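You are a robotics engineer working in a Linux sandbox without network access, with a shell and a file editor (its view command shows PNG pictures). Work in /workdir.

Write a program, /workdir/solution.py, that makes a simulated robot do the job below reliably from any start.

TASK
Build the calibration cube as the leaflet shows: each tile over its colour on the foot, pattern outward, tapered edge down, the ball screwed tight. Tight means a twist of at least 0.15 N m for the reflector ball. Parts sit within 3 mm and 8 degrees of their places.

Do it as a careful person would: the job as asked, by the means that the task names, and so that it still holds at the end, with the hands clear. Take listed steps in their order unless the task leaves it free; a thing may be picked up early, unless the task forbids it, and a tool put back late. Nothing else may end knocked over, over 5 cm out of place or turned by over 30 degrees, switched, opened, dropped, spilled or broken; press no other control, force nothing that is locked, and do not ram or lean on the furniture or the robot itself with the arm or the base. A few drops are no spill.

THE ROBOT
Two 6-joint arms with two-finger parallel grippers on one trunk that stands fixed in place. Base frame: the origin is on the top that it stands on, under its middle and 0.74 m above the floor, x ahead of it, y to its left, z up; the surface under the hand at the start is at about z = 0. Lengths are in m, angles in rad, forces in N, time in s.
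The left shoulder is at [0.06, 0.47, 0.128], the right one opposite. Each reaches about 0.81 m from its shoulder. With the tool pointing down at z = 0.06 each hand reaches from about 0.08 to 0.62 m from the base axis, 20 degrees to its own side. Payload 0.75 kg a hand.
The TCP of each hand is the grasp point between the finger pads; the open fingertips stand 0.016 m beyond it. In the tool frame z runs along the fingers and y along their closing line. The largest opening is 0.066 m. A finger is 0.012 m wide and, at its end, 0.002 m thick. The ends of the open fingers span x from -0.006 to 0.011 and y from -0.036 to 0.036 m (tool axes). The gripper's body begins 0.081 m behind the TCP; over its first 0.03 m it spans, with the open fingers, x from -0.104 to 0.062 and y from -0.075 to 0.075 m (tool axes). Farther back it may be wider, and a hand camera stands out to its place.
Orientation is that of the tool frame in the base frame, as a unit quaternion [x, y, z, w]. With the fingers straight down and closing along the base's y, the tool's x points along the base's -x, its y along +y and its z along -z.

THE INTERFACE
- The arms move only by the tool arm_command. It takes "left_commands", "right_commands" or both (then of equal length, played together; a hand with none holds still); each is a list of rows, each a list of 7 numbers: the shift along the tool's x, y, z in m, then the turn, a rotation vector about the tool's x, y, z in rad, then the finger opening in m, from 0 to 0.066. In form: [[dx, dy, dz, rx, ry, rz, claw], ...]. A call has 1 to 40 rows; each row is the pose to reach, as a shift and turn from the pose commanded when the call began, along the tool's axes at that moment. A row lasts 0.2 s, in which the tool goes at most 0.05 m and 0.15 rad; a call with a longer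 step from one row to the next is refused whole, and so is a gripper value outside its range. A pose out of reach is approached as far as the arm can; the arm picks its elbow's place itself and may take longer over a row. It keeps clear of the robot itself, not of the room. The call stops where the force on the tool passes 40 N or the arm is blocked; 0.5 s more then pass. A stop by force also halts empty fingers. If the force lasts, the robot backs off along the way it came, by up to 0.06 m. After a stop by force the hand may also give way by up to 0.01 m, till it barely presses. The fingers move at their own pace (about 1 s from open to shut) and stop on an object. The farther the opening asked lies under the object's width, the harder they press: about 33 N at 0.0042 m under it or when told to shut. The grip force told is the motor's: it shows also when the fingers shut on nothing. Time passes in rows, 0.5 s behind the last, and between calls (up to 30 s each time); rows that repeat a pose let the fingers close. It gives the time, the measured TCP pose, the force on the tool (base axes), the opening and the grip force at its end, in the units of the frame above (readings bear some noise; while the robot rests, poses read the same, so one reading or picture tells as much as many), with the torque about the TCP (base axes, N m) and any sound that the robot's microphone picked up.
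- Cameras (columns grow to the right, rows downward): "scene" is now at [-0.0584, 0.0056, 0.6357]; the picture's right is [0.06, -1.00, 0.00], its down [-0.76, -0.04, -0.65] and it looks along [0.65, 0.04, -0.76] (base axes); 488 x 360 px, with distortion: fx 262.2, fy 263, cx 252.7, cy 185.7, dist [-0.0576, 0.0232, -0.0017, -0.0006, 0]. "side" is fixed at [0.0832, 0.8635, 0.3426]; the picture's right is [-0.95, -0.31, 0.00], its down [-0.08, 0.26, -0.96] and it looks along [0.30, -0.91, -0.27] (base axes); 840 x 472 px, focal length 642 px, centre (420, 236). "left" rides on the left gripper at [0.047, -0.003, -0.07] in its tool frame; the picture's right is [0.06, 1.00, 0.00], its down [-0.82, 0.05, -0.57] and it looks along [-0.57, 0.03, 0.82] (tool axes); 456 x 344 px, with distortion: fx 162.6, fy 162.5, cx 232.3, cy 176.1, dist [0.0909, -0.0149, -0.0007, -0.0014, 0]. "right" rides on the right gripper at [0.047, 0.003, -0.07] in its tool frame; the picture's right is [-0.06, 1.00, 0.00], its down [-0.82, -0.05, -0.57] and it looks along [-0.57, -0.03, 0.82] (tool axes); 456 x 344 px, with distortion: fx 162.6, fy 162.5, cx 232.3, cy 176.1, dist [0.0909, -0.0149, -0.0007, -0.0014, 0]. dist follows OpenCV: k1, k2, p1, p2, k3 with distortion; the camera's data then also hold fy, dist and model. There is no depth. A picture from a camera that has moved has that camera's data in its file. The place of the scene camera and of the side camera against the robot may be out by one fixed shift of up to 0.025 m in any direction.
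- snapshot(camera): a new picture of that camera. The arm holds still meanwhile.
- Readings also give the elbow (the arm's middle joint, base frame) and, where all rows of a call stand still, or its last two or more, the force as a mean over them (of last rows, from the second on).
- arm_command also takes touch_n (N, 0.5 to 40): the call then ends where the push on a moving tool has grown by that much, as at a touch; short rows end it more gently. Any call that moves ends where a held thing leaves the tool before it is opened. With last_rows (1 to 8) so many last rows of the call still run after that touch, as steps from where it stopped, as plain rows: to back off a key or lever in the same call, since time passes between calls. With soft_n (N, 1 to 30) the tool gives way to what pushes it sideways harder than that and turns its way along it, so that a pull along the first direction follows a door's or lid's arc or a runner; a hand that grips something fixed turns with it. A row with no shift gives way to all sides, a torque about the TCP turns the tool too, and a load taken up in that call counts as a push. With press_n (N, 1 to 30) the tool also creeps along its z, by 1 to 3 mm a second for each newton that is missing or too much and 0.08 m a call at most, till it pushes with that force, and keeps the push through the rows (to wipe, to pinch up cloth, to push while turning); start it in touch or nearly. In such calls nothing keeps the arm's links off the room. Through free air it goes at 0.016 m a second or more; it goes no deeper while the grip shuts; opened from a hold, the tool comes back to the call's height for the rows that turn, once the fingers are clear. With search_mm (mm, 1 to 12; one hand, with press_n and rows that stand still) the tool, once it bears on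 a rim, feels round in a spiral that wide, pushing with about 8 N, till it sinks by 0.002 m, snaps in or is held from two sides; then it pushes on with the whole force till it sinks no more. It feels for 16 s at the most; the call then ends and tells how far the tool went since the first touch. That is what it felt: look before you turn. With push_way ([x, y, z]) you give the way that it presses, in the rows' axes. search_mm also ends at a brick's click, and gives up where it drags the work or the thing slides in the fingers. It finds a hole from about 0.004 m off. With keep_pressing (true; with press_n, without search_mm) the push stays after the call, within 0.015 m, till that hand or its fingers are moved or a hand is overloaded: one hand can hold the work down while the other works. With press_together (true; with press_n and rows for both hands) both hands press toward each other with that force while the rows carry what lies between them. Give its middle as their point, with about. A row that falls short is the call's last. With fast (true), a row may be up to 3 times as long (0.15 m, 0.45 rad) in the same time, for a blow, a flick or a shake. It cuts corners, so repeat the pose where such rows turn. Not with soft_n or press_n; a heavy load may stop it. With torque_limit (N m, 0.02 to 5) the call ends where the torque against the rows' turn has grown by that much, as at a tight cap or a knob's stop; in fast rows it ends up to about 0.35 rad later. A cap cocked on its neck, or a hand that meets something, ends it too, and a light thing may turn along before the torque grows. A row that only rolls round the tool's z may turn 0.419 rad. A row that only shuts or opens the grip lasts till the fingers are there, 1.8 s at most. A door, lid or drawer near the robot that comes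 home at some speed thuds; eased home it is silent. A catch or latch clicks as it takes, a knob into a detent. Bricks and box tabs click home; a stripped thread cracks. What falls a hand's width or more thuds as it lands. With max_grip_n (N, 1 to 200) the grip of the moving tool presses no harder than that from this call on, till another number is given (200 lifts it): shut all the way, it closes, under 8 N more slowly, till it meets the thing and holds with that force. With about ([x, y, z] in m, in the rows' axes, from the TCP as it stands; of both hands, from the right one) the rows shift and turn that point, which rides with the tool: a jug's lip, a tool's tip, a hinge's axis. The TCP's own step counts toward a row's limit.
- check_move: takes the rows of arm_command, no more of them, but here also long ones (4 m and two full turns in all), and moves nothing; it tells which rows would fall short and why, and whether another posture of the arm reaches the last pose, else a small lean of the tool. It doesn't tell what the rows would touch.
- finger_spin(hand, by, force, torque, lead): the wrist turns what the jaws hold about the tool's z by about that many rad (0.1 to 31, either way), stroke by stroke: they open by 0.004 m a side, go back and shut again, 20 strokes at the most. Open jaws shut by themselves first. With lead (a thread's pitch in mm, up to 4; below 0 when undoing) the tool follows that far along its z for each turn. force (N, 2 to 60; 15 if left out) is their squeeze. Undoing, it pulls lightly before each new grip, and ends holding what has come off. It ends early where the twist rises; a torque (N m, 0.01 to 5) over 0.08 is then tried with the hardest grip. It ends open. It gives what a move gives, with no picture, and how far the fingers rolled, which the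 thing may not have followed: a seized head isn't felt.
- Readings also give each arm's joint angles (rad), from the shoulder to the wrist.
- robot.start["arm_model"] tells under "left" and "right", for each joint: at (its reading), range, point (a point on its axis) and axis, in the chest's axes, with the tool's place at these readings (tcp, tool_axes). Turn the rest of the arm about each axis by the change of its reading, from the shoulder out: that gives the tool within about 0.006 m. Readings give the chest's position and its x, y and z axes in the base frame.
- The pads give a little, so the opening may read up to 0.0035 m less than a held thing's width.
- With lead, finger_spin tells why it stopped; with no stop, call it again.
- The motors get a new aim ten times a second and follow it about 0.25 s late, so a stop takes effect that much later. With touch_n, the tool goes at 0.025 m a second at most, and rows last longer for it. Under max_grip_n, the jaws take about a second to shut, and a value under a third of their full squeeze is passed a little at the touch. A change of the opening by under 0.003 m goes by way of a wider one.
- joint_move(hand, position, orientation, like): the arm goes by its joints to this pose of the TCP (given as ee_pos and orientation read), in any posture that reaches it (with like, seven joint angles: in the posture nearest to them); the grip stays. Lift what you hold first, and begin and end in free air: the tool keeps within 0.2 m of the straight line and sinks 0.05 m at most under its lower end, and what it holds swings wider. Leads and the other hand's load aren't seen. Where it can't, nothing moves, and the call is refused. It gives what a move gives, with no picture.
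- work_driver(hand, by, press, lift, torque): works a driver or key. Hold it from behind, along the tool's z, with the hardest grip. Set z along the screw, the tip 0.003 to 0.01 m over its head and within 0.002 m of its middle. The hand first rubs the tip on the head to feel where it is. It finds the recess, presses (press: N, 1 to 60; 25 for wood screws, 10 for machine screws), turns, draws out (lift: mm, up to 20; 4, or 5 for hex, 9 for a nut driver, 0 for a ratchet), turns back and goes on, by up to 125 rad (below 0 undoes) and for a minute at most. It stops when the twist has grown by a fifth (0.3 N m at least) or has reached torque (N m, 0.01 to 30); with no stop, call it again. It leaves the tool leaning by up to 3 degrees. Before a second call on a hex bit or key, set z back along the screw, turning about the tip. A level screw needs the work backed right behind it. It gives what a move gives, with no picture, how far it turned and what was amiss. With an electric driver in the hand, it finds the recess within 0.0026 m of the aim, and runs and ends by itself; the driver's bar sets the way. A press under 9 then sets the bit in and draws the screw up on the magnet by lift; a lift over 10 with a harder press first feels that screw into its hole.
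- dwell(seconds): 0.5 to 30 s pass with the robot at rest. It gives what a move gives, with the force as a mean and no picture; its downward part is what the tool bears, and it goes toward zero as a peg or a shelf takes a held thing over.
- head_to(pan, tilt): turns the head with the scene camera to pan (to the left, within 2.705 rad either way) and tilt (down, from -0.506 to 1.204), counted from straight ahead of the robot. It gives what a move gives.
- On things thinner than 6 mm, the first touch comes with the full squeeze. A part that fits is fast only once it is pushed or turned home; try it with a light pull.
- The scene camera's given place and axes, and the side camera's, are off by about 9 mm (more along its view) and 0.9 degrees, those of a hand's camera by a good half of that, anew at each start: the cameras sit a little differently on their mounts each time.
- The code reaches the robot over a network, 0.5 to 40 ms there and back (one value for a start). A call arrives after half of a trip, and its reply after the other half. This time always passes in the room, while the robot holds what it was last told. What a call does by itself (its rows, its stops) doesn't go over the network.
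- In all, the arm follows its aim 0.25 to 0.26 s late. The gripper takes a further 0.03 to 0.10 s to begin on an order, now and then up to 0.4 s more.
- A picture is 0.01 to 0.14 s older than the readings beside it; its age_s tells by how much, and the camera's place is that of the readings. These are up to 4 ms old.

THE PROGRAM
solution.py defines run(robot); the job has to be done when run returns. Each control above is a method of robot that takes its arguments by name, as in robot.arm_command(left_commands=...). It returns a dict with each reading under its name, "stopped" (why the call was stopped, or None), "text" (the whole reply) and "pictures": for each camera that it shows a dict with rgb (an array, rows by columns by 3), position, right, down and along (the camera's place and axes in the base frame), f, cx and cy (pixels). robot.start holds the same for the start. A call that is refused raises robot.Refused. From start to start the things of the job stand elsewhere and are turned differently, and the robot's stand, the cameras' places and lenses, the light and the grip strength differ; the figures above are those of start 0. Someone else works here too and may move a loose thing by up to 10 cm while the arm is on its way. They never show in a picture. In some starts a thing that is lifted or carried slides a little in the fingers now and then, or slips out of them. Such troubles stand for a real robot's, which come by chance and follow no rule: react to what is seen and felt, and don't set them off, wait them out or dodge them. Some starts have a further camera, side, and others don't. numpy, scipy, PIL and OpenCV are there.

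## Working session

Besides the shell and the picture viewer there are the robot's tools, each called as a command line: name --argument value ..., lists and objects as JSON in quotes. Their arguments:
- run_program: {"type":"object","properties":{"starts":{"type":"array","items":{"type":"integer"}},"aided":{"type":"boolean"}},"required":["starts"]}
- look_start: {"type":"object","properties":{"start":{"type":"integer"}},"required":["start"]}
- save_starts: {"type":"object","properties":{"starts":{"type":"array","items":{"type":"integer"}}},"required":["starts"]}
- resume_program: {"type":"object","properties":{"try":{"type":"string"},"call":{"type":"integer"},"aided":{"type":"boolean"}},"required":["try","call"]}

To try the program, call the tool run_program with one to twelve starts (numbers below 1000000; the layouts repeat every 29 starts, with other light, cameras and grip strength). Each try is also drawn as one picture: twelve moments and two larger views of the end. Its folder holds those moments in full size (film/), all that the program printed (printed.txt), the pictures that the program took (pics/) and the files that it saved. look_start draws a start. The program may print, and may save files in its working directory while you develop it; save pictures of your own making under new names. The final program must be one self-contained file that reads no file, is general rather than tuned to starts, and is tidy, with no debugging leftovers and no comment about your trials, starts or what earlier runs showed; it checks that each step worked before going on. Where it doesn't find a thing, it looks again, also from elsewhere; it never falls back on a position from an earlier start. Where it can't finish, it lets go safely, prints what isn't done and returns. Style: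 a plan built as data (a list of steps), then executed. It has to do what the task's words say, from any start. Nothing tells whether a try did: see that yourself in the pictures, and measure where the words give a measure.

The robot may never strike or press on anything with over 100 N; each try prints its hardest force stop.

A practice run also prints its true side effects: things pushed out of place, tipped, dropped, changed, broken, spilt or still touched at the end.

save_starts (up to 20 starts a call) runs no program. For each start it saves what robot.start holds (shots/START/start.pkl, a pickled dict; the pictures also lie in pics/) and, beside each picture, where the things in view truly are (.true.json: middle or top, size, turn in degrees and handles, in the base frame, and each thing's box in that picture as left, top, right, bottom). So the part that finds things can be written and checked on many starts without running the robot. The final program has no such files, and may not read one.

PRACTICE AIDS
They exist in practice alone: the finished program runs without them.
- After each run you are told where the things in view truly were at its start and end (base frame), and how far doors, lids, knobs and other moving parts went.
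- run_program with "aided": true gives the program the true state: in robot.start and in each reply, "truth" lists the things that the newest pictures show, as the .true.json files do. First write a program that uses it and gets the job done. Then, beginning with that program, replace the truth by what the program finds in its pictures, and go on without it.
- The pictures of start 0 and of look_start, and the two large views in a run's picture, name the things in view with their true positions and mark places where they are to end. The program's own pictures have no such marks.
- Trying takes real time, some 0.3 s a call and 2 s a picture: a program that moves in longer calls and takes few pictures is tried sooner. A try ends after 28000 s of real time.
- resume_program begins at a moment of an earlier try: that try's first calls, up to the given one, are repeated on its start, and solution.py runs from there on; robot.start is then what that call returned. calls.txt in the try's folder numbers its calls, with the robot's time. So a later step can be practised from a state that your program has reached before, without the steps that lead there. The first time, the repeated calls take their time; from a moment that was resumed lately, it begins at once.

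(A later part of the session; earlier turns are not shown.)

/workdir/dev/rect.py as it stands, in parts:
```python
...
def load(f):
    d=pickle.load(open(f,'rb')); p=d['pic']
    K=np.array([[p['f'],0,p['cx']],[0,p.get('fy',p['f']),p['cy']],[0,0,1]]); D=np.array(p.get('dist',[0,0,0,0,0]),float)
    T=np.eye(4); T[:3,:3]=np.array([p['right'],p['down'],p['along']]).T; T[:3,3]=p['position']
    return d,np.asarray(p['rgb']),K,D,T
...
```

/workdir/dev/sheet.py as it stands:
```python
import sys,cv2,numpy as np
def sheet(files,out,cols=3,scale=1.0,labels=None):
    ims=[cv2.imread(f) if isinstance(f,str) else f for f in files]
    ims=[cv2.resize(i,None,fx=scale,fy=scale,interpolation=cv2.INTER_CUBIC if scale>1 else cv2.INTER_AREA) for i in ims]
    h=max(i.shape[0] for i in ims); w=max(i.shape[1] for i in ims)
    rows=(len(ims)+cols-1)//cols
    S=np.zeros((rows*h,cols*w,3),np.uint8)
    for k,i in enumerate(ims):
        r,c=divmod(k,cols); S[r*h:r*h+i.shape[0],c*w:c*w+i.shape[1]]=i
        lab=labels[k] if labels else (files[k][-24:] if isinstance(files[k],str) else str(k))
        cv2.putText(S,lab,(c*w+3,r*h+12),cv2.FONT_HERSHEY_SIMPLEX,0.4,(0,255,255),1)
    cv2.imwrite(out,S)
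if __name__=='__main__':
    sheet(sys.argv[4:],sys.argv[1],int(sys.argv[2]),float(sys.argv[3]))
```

run_program --starts '[0,4]' --aided true

```text
start 0: the program ran to its end; ended at 105 s after 256 calls; force stops 0; side effects: none; picture: runs/005_start0/film.png
truly, at the start (base frame, m): cube frame middle [0.41, 0.25, 0.028], turned 109.0 degrees; red marker tile middle [0.232, -0.238, 0.031], turned -118.0 degrees; green marker tile middle [0.293, -0.122, 0.031], turned -118.0 degrees; blue marker tile middle [0.201, -0.297, 0.031], turned -118.0 degrees; yellow marker tile middle [0.262, -0.18, 0.031], turned -118.0 degrees; cube lid middle [0.192, 0.252, 0.009], turned 110.0 degrees; reflector ball middle [0.294, 0.402, 0.019], turned 178.0 degrees; calibration cube leaflet middle [0.528, -0.037, 0.133], turned -97.0 degrees; target foot middle [0.288, 0.078, 0.069], turned -90.0 degrees; tile holder middle [0.247, -0.209, 0.009], turned -118.0 degrees
truly, at the end (base frame, m): cube frame middle [0.41, 0.25, 0.028], turned 109.0 degrees; red marker tile middle [0.232, -0.238, 0.031], turned -118.0 degrees; green marker tile middle [0.293, -0.122, 0.031], turned -118.0 degrees; blue marker tile middle [0.201, -0.297, 0.031], turned -118.0 degrees; yellow marker tile middle [0.262, -0.18, 0.031], turned -118.0 degrees; cube lid middle [0.192, 0.252, 0.009], turned 110.0 degrees; reflector ball middle [0.294, 0.402, 0.019], turned 178.0 degrees; target foot middle [0.288, 0.078, 0.069], turned -90.0 degrees; tile holder middle [0.247, -0.209, 0.009], turned -118.0 degrees; calibration cube leaflet middle [0.528, -0.037, 0.133], turned -97.0 degrees
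go left [0.2  0.35 0.25] err mm [ 2.2 -3.1  0.8] deg [ 0.4584 -0.3438  0.    ] F [1.5, -1.4, 1.7] w 0.066 t 2.0 real 1.1
go right [ 0.2  -0.3   0.25] err mm [2.2 0.4 1.5] deg [-0.8021 -0.3438  0.1146] F [1.4, 3.3, 1.7] w 0.066 t 4.7 real 2.0
go left [0.15 0.32 0.14] err mm [-0.3  1.2  2.6] deg [ 0.0827 -0.1394 -0.5198] F [-0.5, 0.5, 2.0] w 0.066 t 6.2 real 0.9
go right [ 0.12 -0.25  0.14] err mm [-2.1 -0.8  1.2] deg [-0.137  -0.3899  0.1584] F [1.0, 1.8, 1.4] w 0.066 t 8.0 real 1.6
0.066 0.066 8.7
snap time 1.2051193714141846
0.0451 0.0451 9.8
snap time 1.0580682754516602
0.0251 0.0251 10.8
snap time 1.0920979976654053
0.008 0.008 11.9
snap time 1.2601823806762695
0.0 0.0 12.7
snap time 0.9243767261505127
go right [ 0.12 -0.25  0.22] err mm [-0.9 -0.4 -6.3] deg [ 0.9167  0.     -0.4584] F [0.2, 1.1, -2.7] w 0.066 t 14.1 real 0.7
go right [0.268 0.078 0.22 ] err mm [-23.1 -54.2   7.8] deg [-0.3438 -0.1146  0.3438] F [-1.2, -3.6, -0.8] w 0.066 t 16.8 real 1.4
go right [0.268 0.078 0.19 ] err mm [-22.7 -53.8  36.4] deg [-0.2292 -0.1146  0.3438] F [-1.9, -2.4, -0.5] w 0.066 t 17.6 real 0.4

start 4: the program ran to its end; ended at 112 s after 256 calls; force stops 0; side effects: none; picture: runs/005_start4/film.png
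truly, at the start (base frame, m): cube frame middle [0.302, 0.106, 0.028], turned -167.0 degrees; red marker tile middle [0.295, -0.336, 0.031], turned -95.0 degrees; green marker tile middle [0.307, -0.205, 0.031], turned -95.0 degrees; blue marker tile middle [0.289, -0.402, 0.031], turned -95.0 degrees; yellow marker tile middle [0.301, -0.271, 0.031], turned -95.0 degrees; cube lid middle [0.173, 0.195, 0.009], turned -41.0 degrees; reflector ball middle [0.365, 0.226, 0.019], turned 111.0 degrees; target foot middle [0.338, -0.072, 0.069], turned -90.0 degrees; calibration cube leaflet middle [0.593, 0.02, 0.133], turned -91.0 degrees; tile holder middle [0.298, -0.303, 0.009], turned -95.0 degrees
truly, at the end (base frame, m): cube frame middle [0.302, 0.106, 0.028], turned -167.0 degrees; red marker tile middle [0.295, -0.336, 0.031], turned -95.0 degrees; green marker tile middle [0.307, -0.205, 0.031], turned -95.0 degrees; blue marker tile middle [0.289, -0.402, 0.031], turned -95.0 degrees; yellow marker tile middle [0.301, -0.271, 0.031], turned -95.0 degrees; cube lid middle [0.173, 0.195, 0.009], turned -41.0 degrees; reflector ball middle [0.365, 0.226, 0.019], turned 111.0 degrees; target foot middle [0.338, -0.072, 0.069], turned -90.0 degrees; tile holder middle [0.298, -0.303, 0.009], turned -95.0 degrees; calibration cube leaflet middle [0.593, 0.02, 0.133], turned -91.0 degrees
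go left [0.2  0.35 0.25] err mm [ 2.4 -0.1  1.4] deg [ 0.4584 -0.4584 -0.1146] F [1.4, -1.8, 2.2] w 0.0659 t 2.8 real 2.0
go right [ 0.2  -0.3   0.25] err mm [0.8 0.6 0.9] deg [-0.1146  0.1146 -0.2292] F [2.0, 2.6, 2.5] w 0.0659 t 4.5 real 1.3
go left [0.15 0.32 0.14] err mm [-0.3  0.7  1.5] deg [ 0.2765 -0.3073 -0.2695] F [1.2, -0.7, 2.4] w 0.0659 t 6.1 real 1.1
go right [ 0.12 -0.25  0.14] err mm [0.4 0.3 2.3] deg [ 0.0874 -0.8056  0.5198] F [-0.4, 1.3, 3.0] w 0.0659 t 7.7 real 1.7
0.0659 0.0659 8.5
snap time 1.648859977722168
0.045 0.045 9.8
snap time 1.213014841079712
0.025 0.025 10.8
snap time 1.1125502586364746
0.008 0.008 12.1
snap time 1.3144443035125732
0.0 0.0 12.9
snap time 1.0109226703643799
go right [ 0.12 -0.25  0.22] err mm [ 0.8  0.2 -4.9] deg [ 0.8021  0.1146 -0.4584] F [-0.6, -0.3, -1.9] w 0.0659 t 14.5 real 0.7
go right [ 0.318 -0.072  0.22 ] err mm [-1.2 -1.9  3.9] deg [-0.3438  0.      0.4584] F [-4.2, -5.9, -2.7] w 0.0659 t 16.8 real 1.2
go right [ 0.318 -0.072  0.19 ] err mm [1.6 1.9 5.2] deg [-0.4584  0.      0.    ] F [1.4, 1.8, 2.5] w 0.0659 t 17.8 real 0.5
```

```bash
cd /workdir; ls runs
```

```text
002_start1
004_start0
005_start0
005_start4
```

```bash
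cd /workdir; cat > dev/kin0.py <<'E'
import numpy as np
from scipy.spatial.transform import Rotation as Rot
J6=[0,1,3,4,5,6]
class Kin:
    def __init__(s,m,chest):
        s.at=np.array(m['at'])[J6]; s.rng=np.array(m['range'])[J6]
        s.pt=np.array(m['point'])[J6]+chest; s.ax=np.array(m['axis'])[J6]; s.ax/=np.linalg.norm(s.ax,axis=1)[:,None]
        s.T=np.eye(4); s.T[:3,:3]=Rot.from_matrix(np.array(m['tool_axes']).T).as_matrix(); s.T[:3,3]=np.array(m['tcp'])+chest
    def fk(s,q):
        M=np.eye(4); pts=[];axs=[]
        for p,a,d in zip(s.pt,s.ax,q-s.at):
            pts.append(M[:3,:3]@p+M[:3,3]); axs.append(M[:3,:3]@a)
            S=np.eye(4); S[:3,:3]=Rot.from_rotvec(a*d).as_matrix(); S[:3,3]=p-S[:3,:3]@p; M=M@S
        T=M@s.T; pts=np.array(pts);axs=np.array(axs)
        return T,np.vstack([np.cross(axs,T[:3,3]-pts).T,axs.T])
    def ik(s,T,q):
        q=np.array(q,float)
        for _ in range(50):
            C,J=s.fk(q); e=np.r_[T[:3,3]-C[:3,3],Rot.from_matrix(T[:3,:3]@C[:3,:3].T).as_rotvec()]
            if np.abs(e).max()<1e-7: break
            q+=np.linalg.solve(J.T@J+1e-7*np.eye(6),J.T@e)
        return q
E
cat > dev/fric.py <<'E'
import sys,pickle; sys.path.insert(0,'dev')
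from kin0 import *
import matplotlib; matplotlib.use('Agg'); import matplotlib.pyplot as plt
np.set_printoptions(precision=4,suppress=True,linewidth=170)
am,log=pickle.load(open('runs/005_start4/log.pkl','rb'))
k=Kin(am['right'],np.array([0,0,0.128]))
def P(r):
    T=np.eye(4);T[:3,:3]=Rot.from_quat(r['right_orientation']).as_matrix();T[:3,3]=r['right_ee_pos'];return T
Tc=P(log[0][1]); Q=[];C=[];TAU=[];E=[]
for d,r in log:
    D=np.eye(4);D[:3,3]=d[:3];D[:3,:3]=Rot.from_rotvec(d[3:]).as_matrix();Tc=Tc@D
    q0=np.array(r['right_joint angles'])[J6]; q=k.ik(P(r),q0); Q.append(q); C.append(k.ik(Tc,q0)); E.append(q-q0)
    TAU.append(k.fk(q)[1].T@np.r_[r['right_wrist_force'],r['right_torque']])
Q=np.array(Q);C=np.array(C);TAU=np.array(TAU); print(np.mean(E,0),np.std(E,0),Q[0])
f,a=plt.subplots(6,3,figsize=(19,14))
for j in range(6):
    a[j,0].plot(Q[:,j]-Q[0,j],'.-');a[j,0].plot(C[:,j]-Q[0,j]);a[j,1].plot(C[:,j]-Q[:,j],'.-');a[j,2].plot(C[:,j]-Q[:,j],TAU[:,j],'.')
    for x in a[j]: x.grid()
plt.tight_layout();plt.savefig('view/a.png')
E
python3 dev/fric.py
```

```text
Traceback (most recent call last):
  File "/workdir/dev/fric.py", line 3, in <module>
    import matplotlib; matplotlib.use('Agg'); import matplotlib.pyplot as plt
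    ^^^^^^^^^^^^^^^^^
ModuleNotFoundError: No module named 'matplotlib'
```

```bash
cd /workdir; python3 -c "import cv2,scipy,numpy;print(cv2.__version__,scipy.__version__,numpy.__version__,hasattr(cv2,'aruco'))"; pip list 2>/dev/null | head -30
cat > dev/plot.py <<'E'
import cv2,numpy as np
COL=[(200,60,0),(0,120,255),(0,160,0),(0,0,200),(160,0,160),(0,0,0)]
def panel(series,w=620,h=230,title='',line=True):
    series=[(np.arange(len(s)),np.array(s)) if not isinstance(s,tuple) else s for s in series]
    X=np.concatenate([s[0] for s in series]);Y=np.concatenate([s[1] for s in series])
    x0,x1,y0,y1=X.min(),X.max()+1e-9,Y.min(),Y.max()+1e-9
    im=np.full((h,w,3),255,np.uint8); fx=lambda x:int(55+(x-x0)/(x1-x0)*(w-65)); fy=lambda y:int(h-20-(y-y0)/(y1-y0)*(h-35))
    for y in np.linspace(y0,y1,5): cv2.line(im,(55,fy(y)),(w,fy(y)),(225,)*3); cv2.putText(im,f'{y:.3g}',(0,fy(y)+4),0,.38,(0,0,0))
    for x in np.linspace(x0,x1,6): cv2.line(im,(fx(x),0),(fx(x),h-20),(225,)*3); cv2.putText(im,f'{x:.3g}',(fx(x)-15,h-5),0,.38,(0,0,0))
    for (x,y),c in zip(series,COL):
        p=np.array([(fx(a),fy(b)) for a,b in zip(x,y)])
        if line: cv2.polylines(im,[p],False,c,1,cv2.LINE_AA)
        for q in p: cv2.circle(im,tuple(map(int,q)),2,c,-1)
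    cv2.putText(im,title,(60,12),0,.45,(0,0,0)); return im
def grid(rows,out): cv2.imwrite(out,np.vstack([np.hstack(r) for r in rows]))
E
sed -i '/matplotlib/d;/^f,a=plt/,$d' dev/fric.py; cat >> dev/fric.py <<'E'
from plot import *
grid([[panel([1e3*(Q[:,j]-Q[0,j]),1e3*(C[:,j]-Q[0,j])],title=f'q{j} mrad'),panel([1e3*(C[:,j]-Q[:,j])],title='lag'),panel([(1e3*(C[:,j]-Q[:,j]),TAU[:,j])],line=False,title='tau')] for j in range(6)],'view/a.png')
E
python3 dev/fric.py
```

```text
4.12.0 1.16.1 2.3.5 True
[-0.0002 -0.0003  0.0003  0.0002 -0.0004 -0.0003] [0.0008 0.001  0.0013 0.0011 0.0014 0.001 ] [0.9923 0.4164 1.1012 0.0067 1.6186 0.9919]
```

View /workdir/view/a.png

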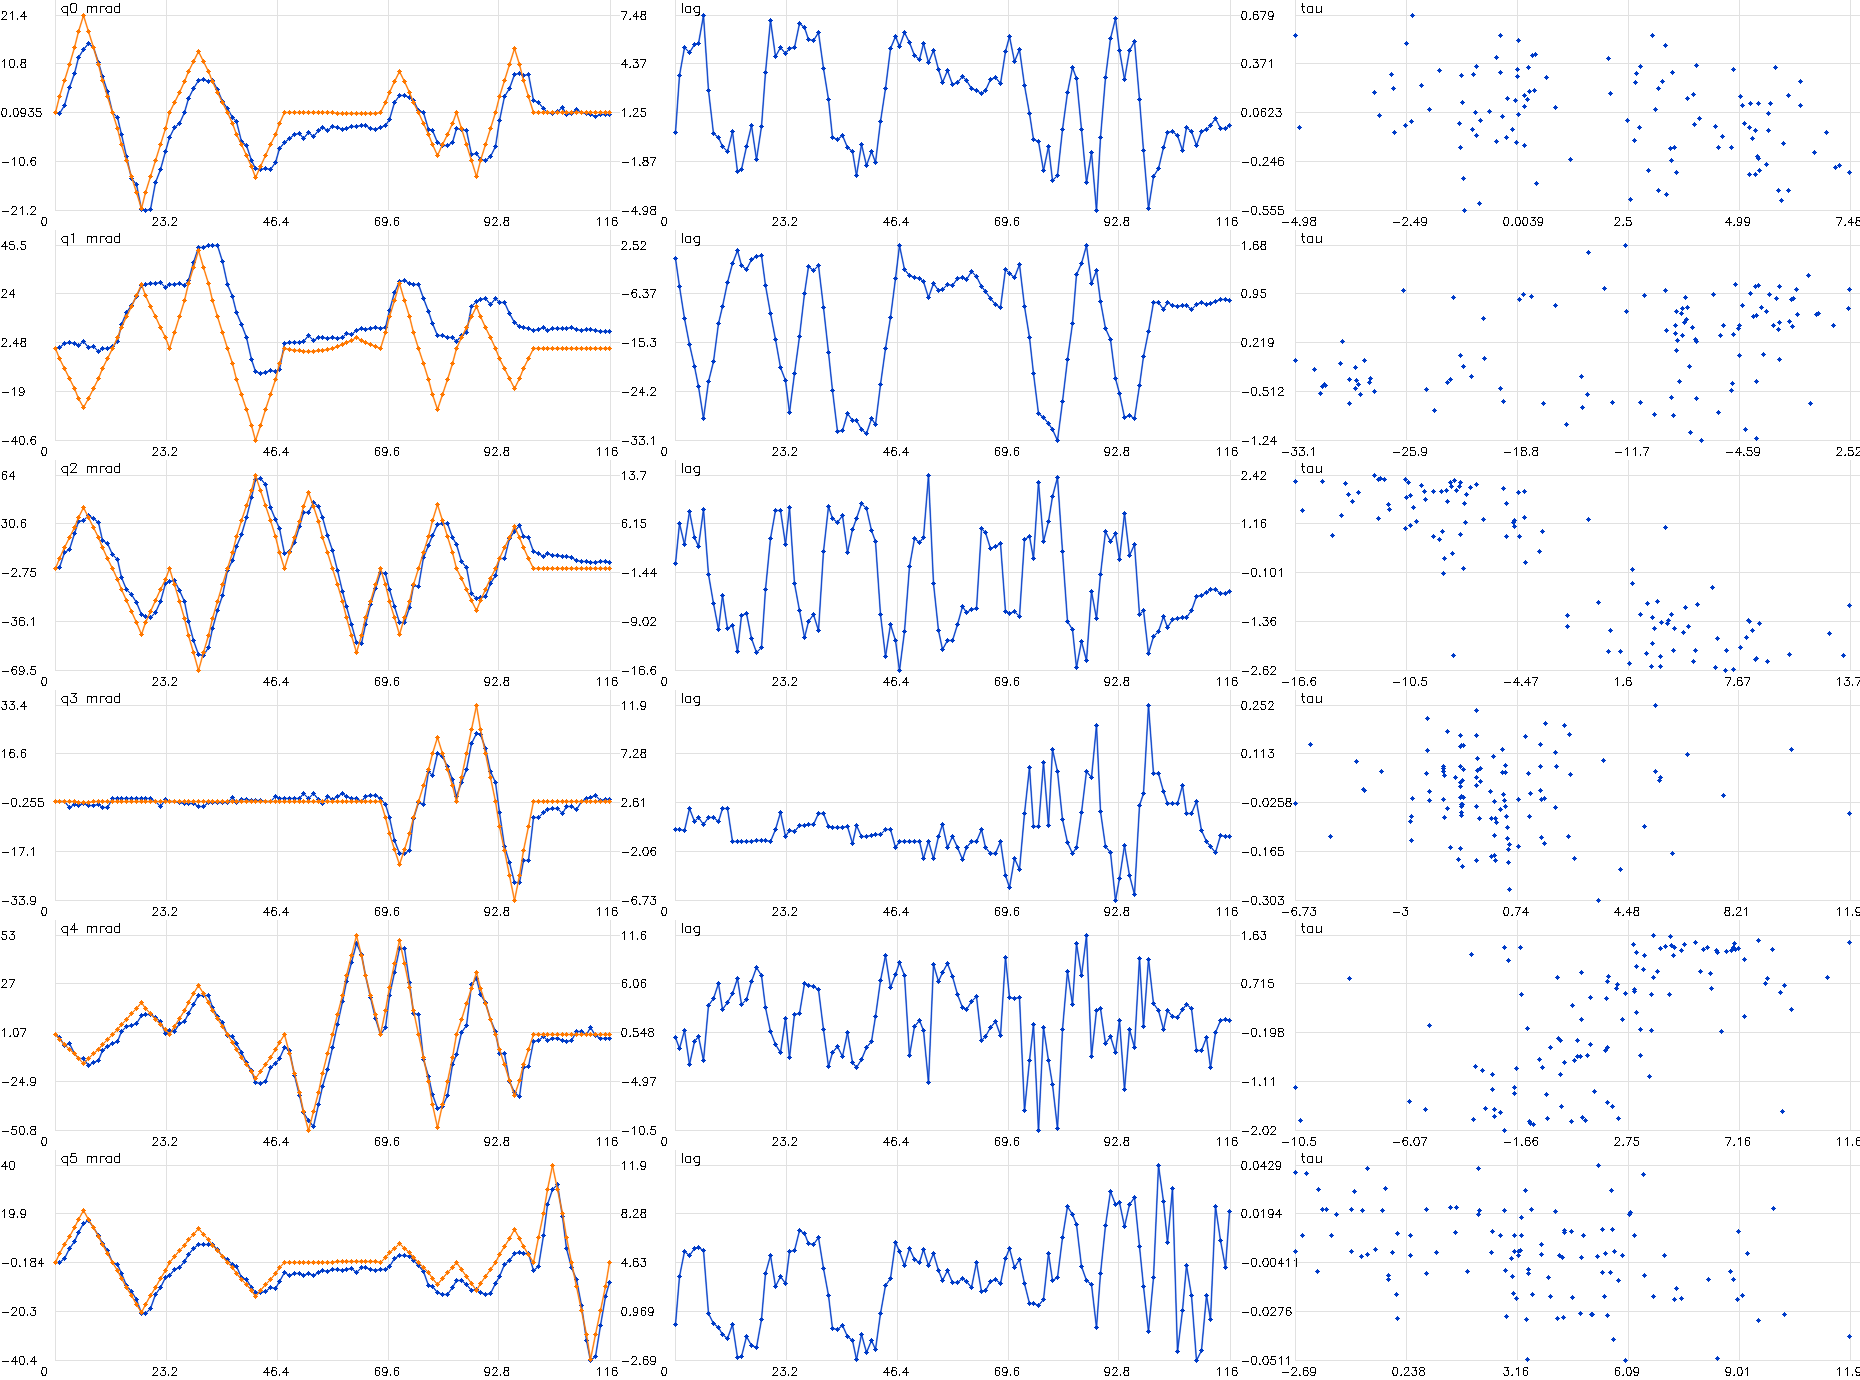

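```bash
mkdir -p /workdir/src; cd /workdir; cat > src/10_geometry.py <<'E'
from dataclasses import dataclass, field

import cv2
import numpy as np
from scipy.spatial import ConvexHull
from scipy.spatial.transform import Rotation

MM = 0.001
DEG = np.pi / 180


# ---------------------------------------------------------------- poses (4 x 4 matrices)

def pose(place=(0, 0, 0), axes=np.eye(3)):
    T = np.eye(4)
    T[:3, :3], T[:3, 3] = axes, place
    return T


def step(v):
    """The pose of a shift and a rotation vector."""
    return pose(v[:3], cv2.Rodrigues(np.array(v[3:6], float))[0])


def as_step(T):
    return np.r_[T[:3, 3], Rotation.from_matrix(T[:3, :3]).as_rotvec()]


def shift(x=0.0, y=0.0, z=0.0):
    return pose((x, y, z))


def turn(x=0.0, y=0.0, z=0.0):
    return step((0, 0, 0, x, y, z))


def inv(T):
    return pose(-T[:3, :3].T @ T[:3, 3], T[:3, :3].T)


def carry(T, points):
    return np.asarray(points) @ T[:3, :3].T + T[:3, 3]


def yaw_of(T):
    return np.arctan2(T[1, 0] - T[0, 1], T[0, 0] + T[1, 1])


def tilt_of(T):
    return np.arccos(np.clip(T[2, 2], -1, 1))


def wrap(angle, period=2 * np.pi):
    return (angle + period / 2) % period - period / 2


def spread(place, angle):
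    """Standard deviations of a step, from mm and degrees (one number or three of each)."""
    return np.r_[np.ones(3) * place * MM, np.ones(3) * angle * DEG]


def norm(v):
    return float(np.linalg.norm(v))
E
cat > src/20_edges.py <<'E'


# ---------------------------------------------------------------- pictures and model fitting

PAINT = {"wood": (200, 170, 118), "white": (195, 197, 197), "black": (45, 45, 47),
         "red": (185, 55, 52), "green": (45, 140, 72), "blue": (45, 85, 175),
         "yellow": (205, 168, 35), "holder": (170, 125, 85)}


class Picture:
    """A camera's picture, freed of lens distortion and enlarged twice."""

    def __init__(self, data):
        raw = np.asarray(data["rgb"], np.float32)
        lens = np.array([[data["f"], 0, data["cx"]], [0, data.get("fy", data["f"]), data["cy"]], [0, 0, 1]])
        self.f, self.centre = 2 * data["f"], np.array([2 * data["cx"] + 0.5, 2 * data["cy"] + 0.5])
        ideal = np.array([[self.f, 0, self.centre[0]], [0, self.f, self.centre[1]], [0, 0, 1]])
        height, width = raw.shape[:2]
        u, v = cv2.initUndistortRectifyMap(lens, np.array(data.get("dist", np.zeros(5)), float), None, ideal,
                                           (2 * width, 2 * height), cv2.CV_32FC1)
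        self.rgb = cv2.remap(raw, u, v, cv2.INTER_CUBIC, borderMode=cv2.BORDER_REPLICATE).clip(0, 255)
        self.valid = (u > 1) & (u < width - 2) & (v > 1) & (v < height - 2)
        axes = np.array([data["right"], data["down"], data["along"]], float).T
        self.stated = pose(data["position"], Rotation.from_matrix(axes).as_matrix())

    def project(self, points):
        return self.centre + self.f * points[..., :2] / np.maximum(points[..., 2:], 1e-3)

    def rays(self, pixels):
        flat = (np.asarray(pixels, float) - self.centre) / self.f
        return np.concatenate([flat, np.ones_like(flat[..., :1])], -1)

    def shows(self, pixels):
        u, v = np.round(pixels).astype(int).T
        height, width = self.valid.shape
        return (u >= 0) & (u < width) & (v >= 0) & (v < height) & self.valid[v.clip(0, height - 1), u.clip(0, width - 1)]

    def sample(self, pixels):
        pixels = np.asarray(pixels, np.float32)
        return cv2.remap(self.rgb, pixels[..., 0], pixels[..., 1], cv2.INTER_LINEAR, borderMode=cv2.BORDER_REPLICATE)


class Solid:
    """A convex piece of a model. Without a paint it only hides what lies behind it."""

    def __init__(self, corners, paint=None, traced=True):
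        self.corners, self.paint, self.traced = np.array(corners, float), paint, traced and paint is not None
        planes = ConvexHull(self.corners).equations
        self.planes = planes[np.unique(planes.round(6), axis=0, return_index=True)[1]]
        self.middle = self.corners.mean(0)
        self.radius = np.linalg.norm(self.corners - self.middle, axis=1).max()

    def moved(self, T):
        return Solid(carry(T, self.corners), self.paint, self.traced)


def cast(scene, rays):
    """Depth and colour of the first solid along each ray; a scene lists (model, pose in the camera)."""
    depth = np.full(len(rays), np.inf)
    colour = np.tile(np.array(PAINT["wood"], float), (len(rays), 1))
    length = np.linalg.norm(rays, axis=1)
    for model, T in scene:
        eye, ways = inv(T)[:3, 3], rays @ T[:3, :3]
        for solid in model:
            to = solid.middle - eye
            near = np.flatnonzero(to @ to - (ways @ to / length) ** 2 < solid.radius ** 2)
            if not len(near):
                continue
            slope = ways[near] @ solid.planes[:, :3].T
            at = -(solid.planes[:, :3] @ eye + solid.planes[:, 3]) / np.where(slope == 0, 1e-12, slope)
            enter, leave = np.where(slope < 0, at, 0).max(1), np.where(slope >= 0, at, np.inf).min(1)
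            hit = (enter < leave) & (enter < depth[near])
            depth[near[hit]] = enter[hit]
            colour[near[hit]] = PAINT.get(solid.paint, np.nan)
    return depth, colour


def outline(picture, model, T, spacing):
    """Points along the outlines of a model's solids, with their outward normals in the picture."""
    points, normals, colours = [np.zeros((0, 3))], [np.zeros((0, 2))], [np.zeros((0, 3))]
    for solid in model:
        seen = carry(T, solid.corners)
        if not solid.traced or seen[:, 2].min() < 5 * MM:
            continue
        pixels = picture.project(seen)
        ring = cv2.convexHull(pixels.astype(np.float32), returnPoints=False).ravel()
        for a, b in zip(ring, np.roll(ring, -1)):
            side = pixels[b] - pixels[a]
            length = np.hypot(*side)
            if length < 1.5:
                continue
            count = min(max(int(length / spacing), 1), 200)
            share = (np.arange(count)[:, None] + 0.5) / count
            share = share * seen[a, 2] / (share * seen[a, 2] + (1 - share) * seen[b, 2])
            points.append(solid.corners[a] + share * (solid.corners[b] - solid.corners[a]))
            normals.append(np.tile([side[1] / length, -side[0] / length], (count, 1)))
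            colours.append(np.tile(PAINT[solid.paint], (count, 1)))
    return np.vstack(points), np.vstack(normals), np.vstack(colours)


def trace(picture, scene, index, reach, spacing=4.0):
    """Looks for the visible edges of one model of a scene, up to `reach` pixels from where they should be.

    Gives the model's points, the normals, each edge's place along its normal, and whether it was found.
    """
    model, T = scene[index]
    points, normals, own = outline(picture, model, T, spacing)
    seen = carry(T, points)
    pixels = picture.project(seen)
    keep = picture.shows(pixels - 4 * normals) & picture.shows(pixels + 4 * normals)
    points, normals, own, seen, pixels = (a[keep] for a in (points, normals, own, seen, pixels))
    if not len(points):
        return points, normals, np.zeros(0), np.zeros(0, bool)
    along = normals[:, ::-1] * [1, -1]
    probes = [pixels + a * normals + b * along for a, b in ((-0.3, 0), (-3, 0), (0.6, 0), (3.5, 0), (2, 2.5), (2, -2.5))]
    depth, colour = cast(scene, picture.rays(np.vstack(probes)))
    depth, colour = depth.reshape(6, -1), colour.reshape(6, -1, 3)
    contrast = colour[2] - own
    keep = ((colour[:2] == own).all((0, 2)) & (colour[3:] == colour[2]).all((0, 2))
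            & (depth[2] > seen[:, 2] - 1.5 * MM) & (np.linalg.norm(contrast, axis=1) > 50))
    points, normals, pixels, along, contrast = (a[keep] for a in (points, normals, pixels, along, contrast))
    if not len(points):
        return points, normals, np.zeros(0), np.zeros(0, bool)
    offsets = np.arange(-reach - 3, reach + 4)
    line = pixels[:, None] + offsets[:, None] * normals[:, None]
    profile = sum(picture.sample(line + b * along[:, None]) for b in (-1.5, 0, 1.5)) / 3
    size = np.linalg.norm(contrast, axis=1)
    profile = np.einsum("ijk,ik->ij", profile, contrast / size[:, None])
    rise = profile[:, 4:] + profile[:, 3:-1] - profile[:, 1:-3] - profile[:, :-4]
    offsets, rows = offsets[2:-2], np.arange(len(points))
    peaks = (rise[:, 1:-1] >= rise[:, :-2]) & (rise[:, 1:-1] > rise[:, 2:])
    merit = peaks * np.minimum(rise[:, 1:-1], size[:, None]) / (1 + (offsets[1:-1] / reach) ** 2)
    best = merit.argmax(1) + 1
    before, top, after = rise[rows, best - 1], rise[rows, best], rise[rows, best + 1]
    found = peaks[rows, best - 1] & (top > 0.16 * size)
    fine = offsets[best] + 0.5 * (after - before) / np.maximum(2 * top - before - after, 1e-6)
    return points, normals, np.einsum("ij,ij->i", pixels, normals) + np.where(found, fine, 0), found


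@dataclass
class Fit:
    """The parameters that fit best, and for each fitted model how many of its edge points agree."""
    x: np.ndarray
    error: np.ndarray
    agreeing: list = field(default_factory=list)
    expected: list = field(default_factory=list)
    rms: float = 0.0

    def share(self, k=0):
        return self.agreeing[k] / max(self.expected[k], 1)

    def good(self, k=0, share=0.7, points=25):
        return self.share(k) >= share and self.agreeing[k] >= points


def fit(views, prior, reaches=(14, 7, 3), start=None):
    """Fits parameters x, of standard deviations `prior` about zero, so that models lie on their edges.

    views(x) lists (picture, scene, number of leading models of that scene that are fitted).
    """
    x = np.zeros(len(prior)) if start is None else np.array(start, float)
    prior = np.r_[prior, 0.3]
    x = np.r_[x, 0.0]                   # the last parameter is the blur's spread of bright over dark, in pixels
    for reach in reaches:
        edges = [(v, k, *trace(picture, scene, k, reach, 4.0 if reach < 10 else 6.0))
                 for v, (picture, scene, count) in enumerate(views(x[:-1])) for k in range(count)]
        found = np.concatenate([edge[5] for edge in edges])

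        def misses(x):
            shown = views(x[:-1])
            return np.concatenate([np.einsum("ij,ij->i", shown[v][0].project(carry(shown[v][1][k][1], points)), normals) - at
                                   for v, k, points, normals, at, _ in edges]) + x[-1]

        slopes = np.array([misses(x + d) - misses(x) for d in np.diag(prior * 1e-3)]).T * 1e3
        for scale in np.geomspace(max(reach * 0.7, 1.2), max(reach * 0.2, 0.7), 6):
            miss = misses(x)
            weight = found / (1 + (miss / scale) ** 2) ** 2 / scale ** 2
            certainty = slopes.T @ (slopes * weight[:, None]) + np.eye(len(x))
            x = x - prior * np.linalg.solve(certainty, slopes.T @ (weight * miss) + x / prior)
    miss = misses(x)
    agree = found & (np.abs(miss) < 1.3)
    parts = np.split(agree, np.cumsum([len(edge[5]) for edge in edges])[:-1])
    return Fit(x[:-1], (prior * np.sqrt(np.diag(np.linalg.inv(certainty))))[:-1], [int(p.sum()) for p in parts],
               [len(p) for p in parts], float(np.sqrt(np.mean(miss[agree] ** 2))) if agree.any() else 0.0)
E
cat > src/30_models.py <<'E'


# ---------------------------------------------------------------- the parts (sizes in mm)

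def box(x, y, z, paint=None, traced=True):
    return Solid(np.array([(a, b, c) for a in x for b in y for c in z]) * MM, paint, traced)


def cylinder(radius, z, paint=None, sides=24, traced=True):
    around = np.arange(sides) * 2 * np.pi / sides
    return Solid(np.array([(radius * np.cos(a), radius * np.sin(a), c) for a in around for c in z]) * MM, paint, traced)


def four_times(solids):
    return [solid.moved(turn(z=k * np.pi / 2)) for k in range(4) for solid in solids]


COLOURS = ("blue", "yellow", "red", "green")        # anticlockwise round the foot, from its x axis
PLATE_TOP = 12.0


def foot_model():
    print_z = (PLATE_TOP, PLATE_TOP + 0.02)
    model = [box((-65, 65), (-65, 65), (PLATE_TOP - 0.02, PLATE_TOP), "white", traced=False),
             box((-64.9, 64.9), (-64.9, 64.9), (0, PLATE_TOP - 0.1)),
             cylinder(20, (PLATE_TOP, 17)), cylinder(14, (17, 62)), cylinder(3.5, (62, 139), sides=8)]
    for k, colour in enumerate(COLOURS):
        model.append(box((39, 59.8), (-26, 26), print_z, colour).moved(turn(z=k * np.pi / 2)))
    for x in (-46.8, 46.8):
        for y in (-46.8, 46.8):
            model += [box((x, x + side), (y, y + side), print_z, "black") for side in (-13, 13)]
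    return model


FOOT = foot_model()
E
cat > dev/vis.py <<'E'
import glob,pickle,os,sys,time,json
_src=''.join(open(f).read() for f in sorted(glob.glob('/workdir/src/[1-9]*.py')))
exec(compile(_src,'/workdir/view/_all.py','exec'),globals()); open('/workdir/view/_all.py','w').write(_src)
sys.path.insert(0,'/workdir/dev')
from sheet import sheet
np.set_printoptions(precision=3,suppress=True,linewidth=190)
def loadp(f):
    d=pickle.load(open(f,'rb')); return Picture(d['pic']),d
def ee(r,h): return pose(r[h+'_ee_pos'],Rotation.from_quat(r[h+'_orientation']).as_matrix())
def mmdeg(v): return np.r_[v[:3]*1000,np.degrees(v[3:6])]
def draw(pic,scene,count=1,zoom=1,gamma=0.7,crop=None,reach=3):
    im=(255*(pic.rgb[...,::-1]/255)**gamma).astype(np.uint8)
    im=cv2.resize(im,None,fx=zoom,fy=zoom,interpolation=cv2.INTER_CUBIC); allp=[]
    for k in range(count):
        P,n,at,ok=trace(pic,scene,k,reach)
        uv=pic.project(carry(scene[k][1],P)); m=np.abs((uv*n).sum(1)-at); allp.append(uv)
        for p,o,e in zip(uv,ok,m):
            cv2.circle(im,tuple(int(round(((c+.5)*zoom-.5)*16)) for c in p),int(16*max(1,zoom*.5)),(0,255,0) if o and e<1.3 else (0,0,255) if not o else (255,0,255),-1,cv2.LINE_AA,4)
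    if crop is True:
        a=np.vstack(allp); crop=(*(a.min(0)-25).clip(0),*(a.max(0)+25)) if len(a) else None
    if crop is not None: im=im[int(crop[1]*zoom):int(crop[3]*zoom),int(crop[0]*zoom):int(crop[2]*zoom)]
    return im
E
cat > dev/t1.py <<'E'
from vis import *
from plot import *
fs=sorted(glob.glob('runs/005_start4/s*fric*.pkl'))
bias=None; out=[]
for i,f in enumerate(fs):
    pic,d=loadp(f)
    W=shift(0.338,-0.072,0)
    T0=inv(pic.stated)@W@(bias if bias is not None else np.eye(4))
    t=time.time()
    r=fit(lambda x:[(pic,[(FOOT,T0@step(x))],1)],spread(10,3),(30,20,14,7,3) if bias is None else (7,3))
    T=T0@step(r.x); bias=inv(W)@pic.stated@T
    E=ee(d['last'],'right'); M=inv(E)@pic.stated if i==0 else M
    true=W@inv(T)@inv(M); read=pic.stated@inv(M)
    out.append(np.r_[mmdeg(as_step(true@inv(pose(read[:3,3]*0,read[:3,:3]))))-np.r_[read[:3,3]*1000,0,0,0],read[:3,3]*1000])
    if i<2: print(mmdeg(as_step(bias)),r.agreeing,r.expected,r.rms,mmdeg(r.error),time.time()-t); cv2.imwrite('view/b.png',draw(pic,[(FOOT,T)],1,4,crop=True))
out=np.array(out)
grid([[panel([out[:,j]],title=f'true-read {j}'),panel([out[:,j+3]],title='rot'),panel([out[:,6+j]],title='read')] for j in range(3)],'view/a.png')
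E
python3 dev/t1.py
```

```text
[-2.129  9.851  3.483  0.702 -1.109  2.026] [307] [307] 0.26251502717102976 [0.068 0.051 0.189 0.289 0.232 0.053] 0.04813432693481445
[-2.042  9.906  3.502  0.871 -1.058  2.043] [308] [308] 0.2826570954622859 [0.067 0.051 0.191 0.294 0.235 0.052] 0.018043994903564453
```

View /workdir/view/a.png

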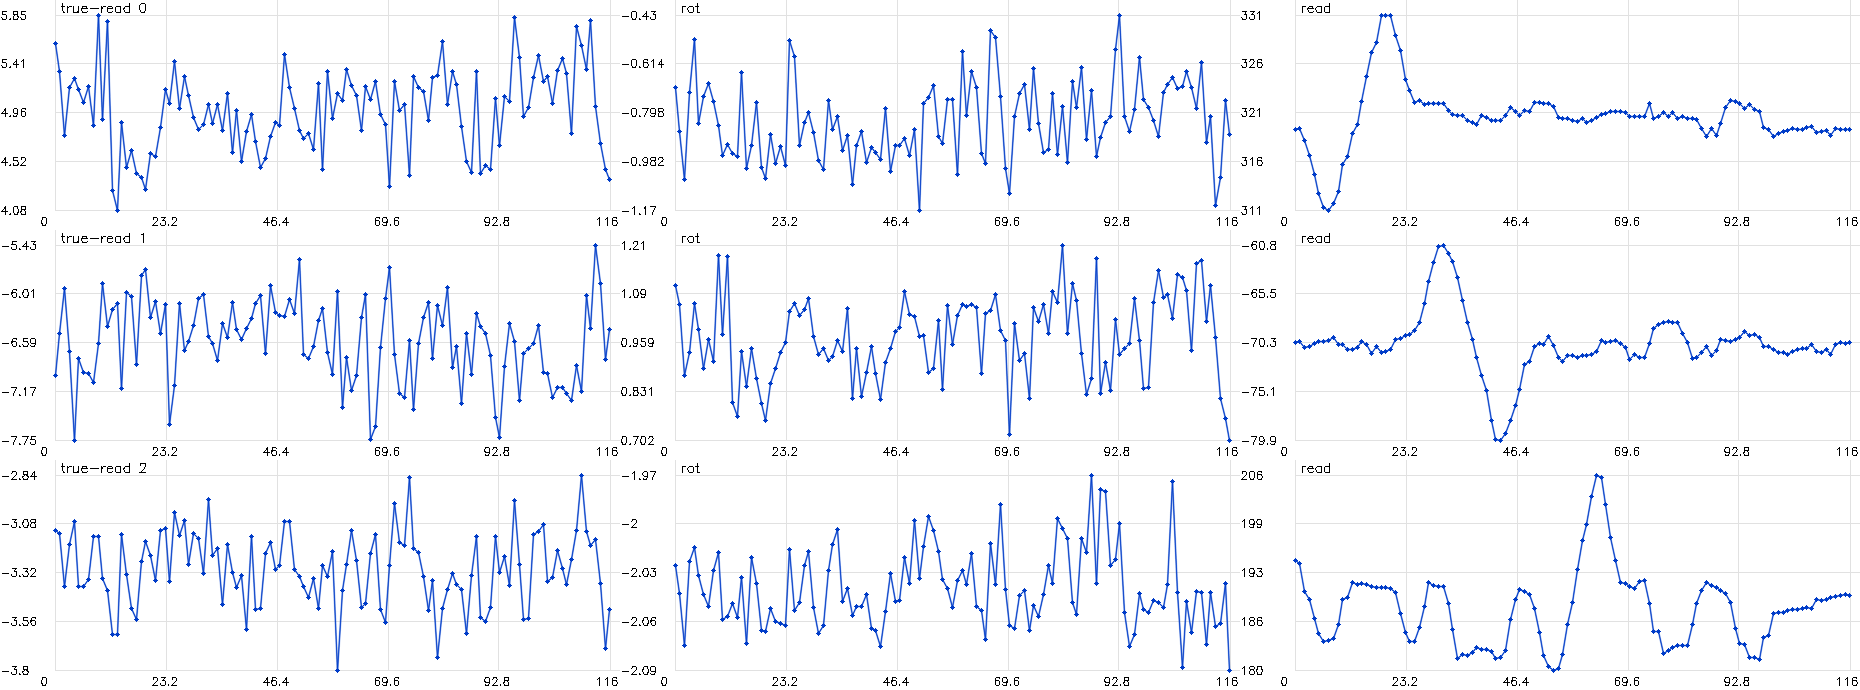

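View /workdir/view/b.png

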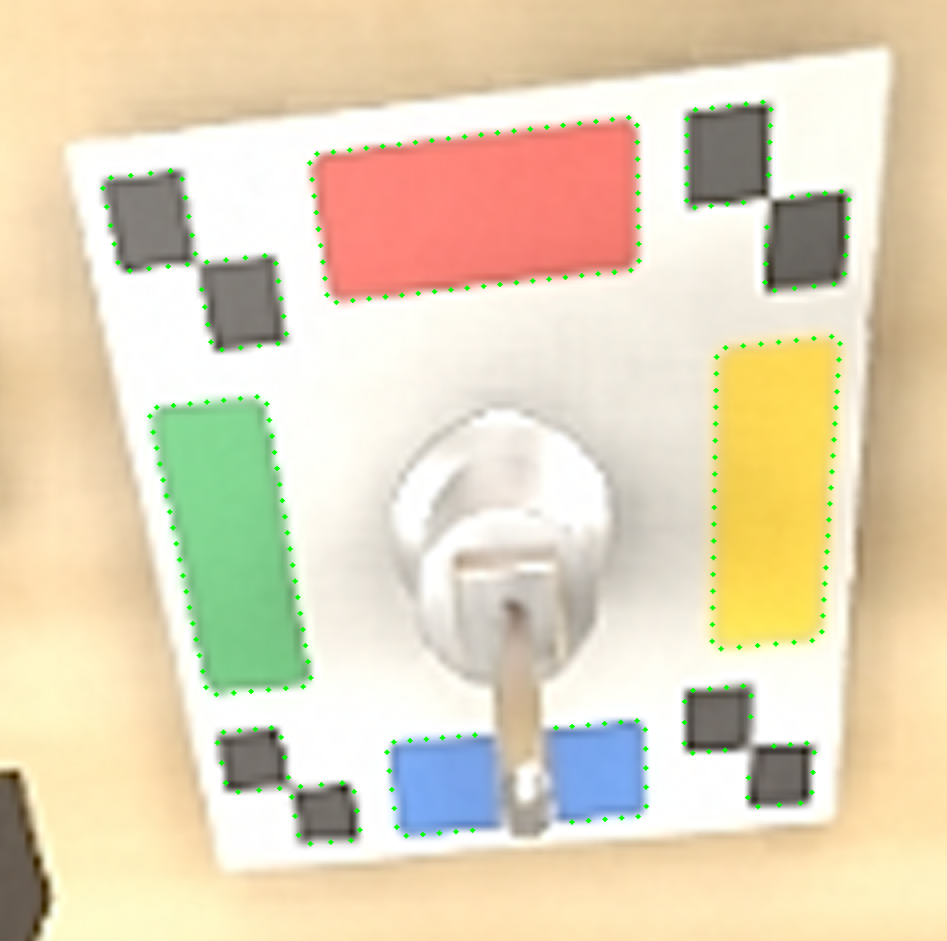

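```bash
cd /workdir; python3 dev/sheet.py view/a.png 4 1 runs/005_start0/s00*fing*png runs/005_start4/s00[2-9]*fing*png; python3 - <<'E'
import sys; sys.path.insert(0,'dev')
from vis import *
for s in range(6):
    st=pickle.load(open(f'shots/{s}/start.pkl','rb'))
    for h in ('left','right'):
        m=st['arm_model'][h]; E=pose(np.array(m['tcp'])+st['chest position'],Rotation.from_matrix(np.array(m['tool_axes']).T).as_matrix())
        M=inv(E)@Picture(st['pictures'][h]).stated
        print(s,h,mmdeg(as_step(M)))
E
```

```text
0 left [ 46.64   -2.986 -70.343 -28.21  -26.459  83.614]
0 right [ 47.897   1.906 -69.217 -27.013 -28.541  90.188]
1 left [ 47.905  -2.992 -70.014 -28.018 -26.485  83.553]
1 right [ 47.126   4.88  -68.713 -26.827 -28.593  90.129]
2 left [ 47.258  -2.    -70.054 -28.059 -26.515  83.605]
2 right [ 45.059   3.093 -68.993 -26.866 -28.598  90.2  ]
3 left [ 48.229  -2.481 -70.238 -28.115 -26.384  83.596]
3 right [ 46.422   4.623 -68.725 -26.917 -28.471  90.193]
4 left [ 47.147  -2.26  -69.795 -28.09  -26.482  83.622]
4 right [ 46.703   1.733 -69.116 -26.875 -28.556  90.195]
5 left [ 48.118  -2.688 -69.938 -28.072 -26.43   83.593]
5 right [ 46.231   4.452 -69.046 -26.876 -28.52   90.179]
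```

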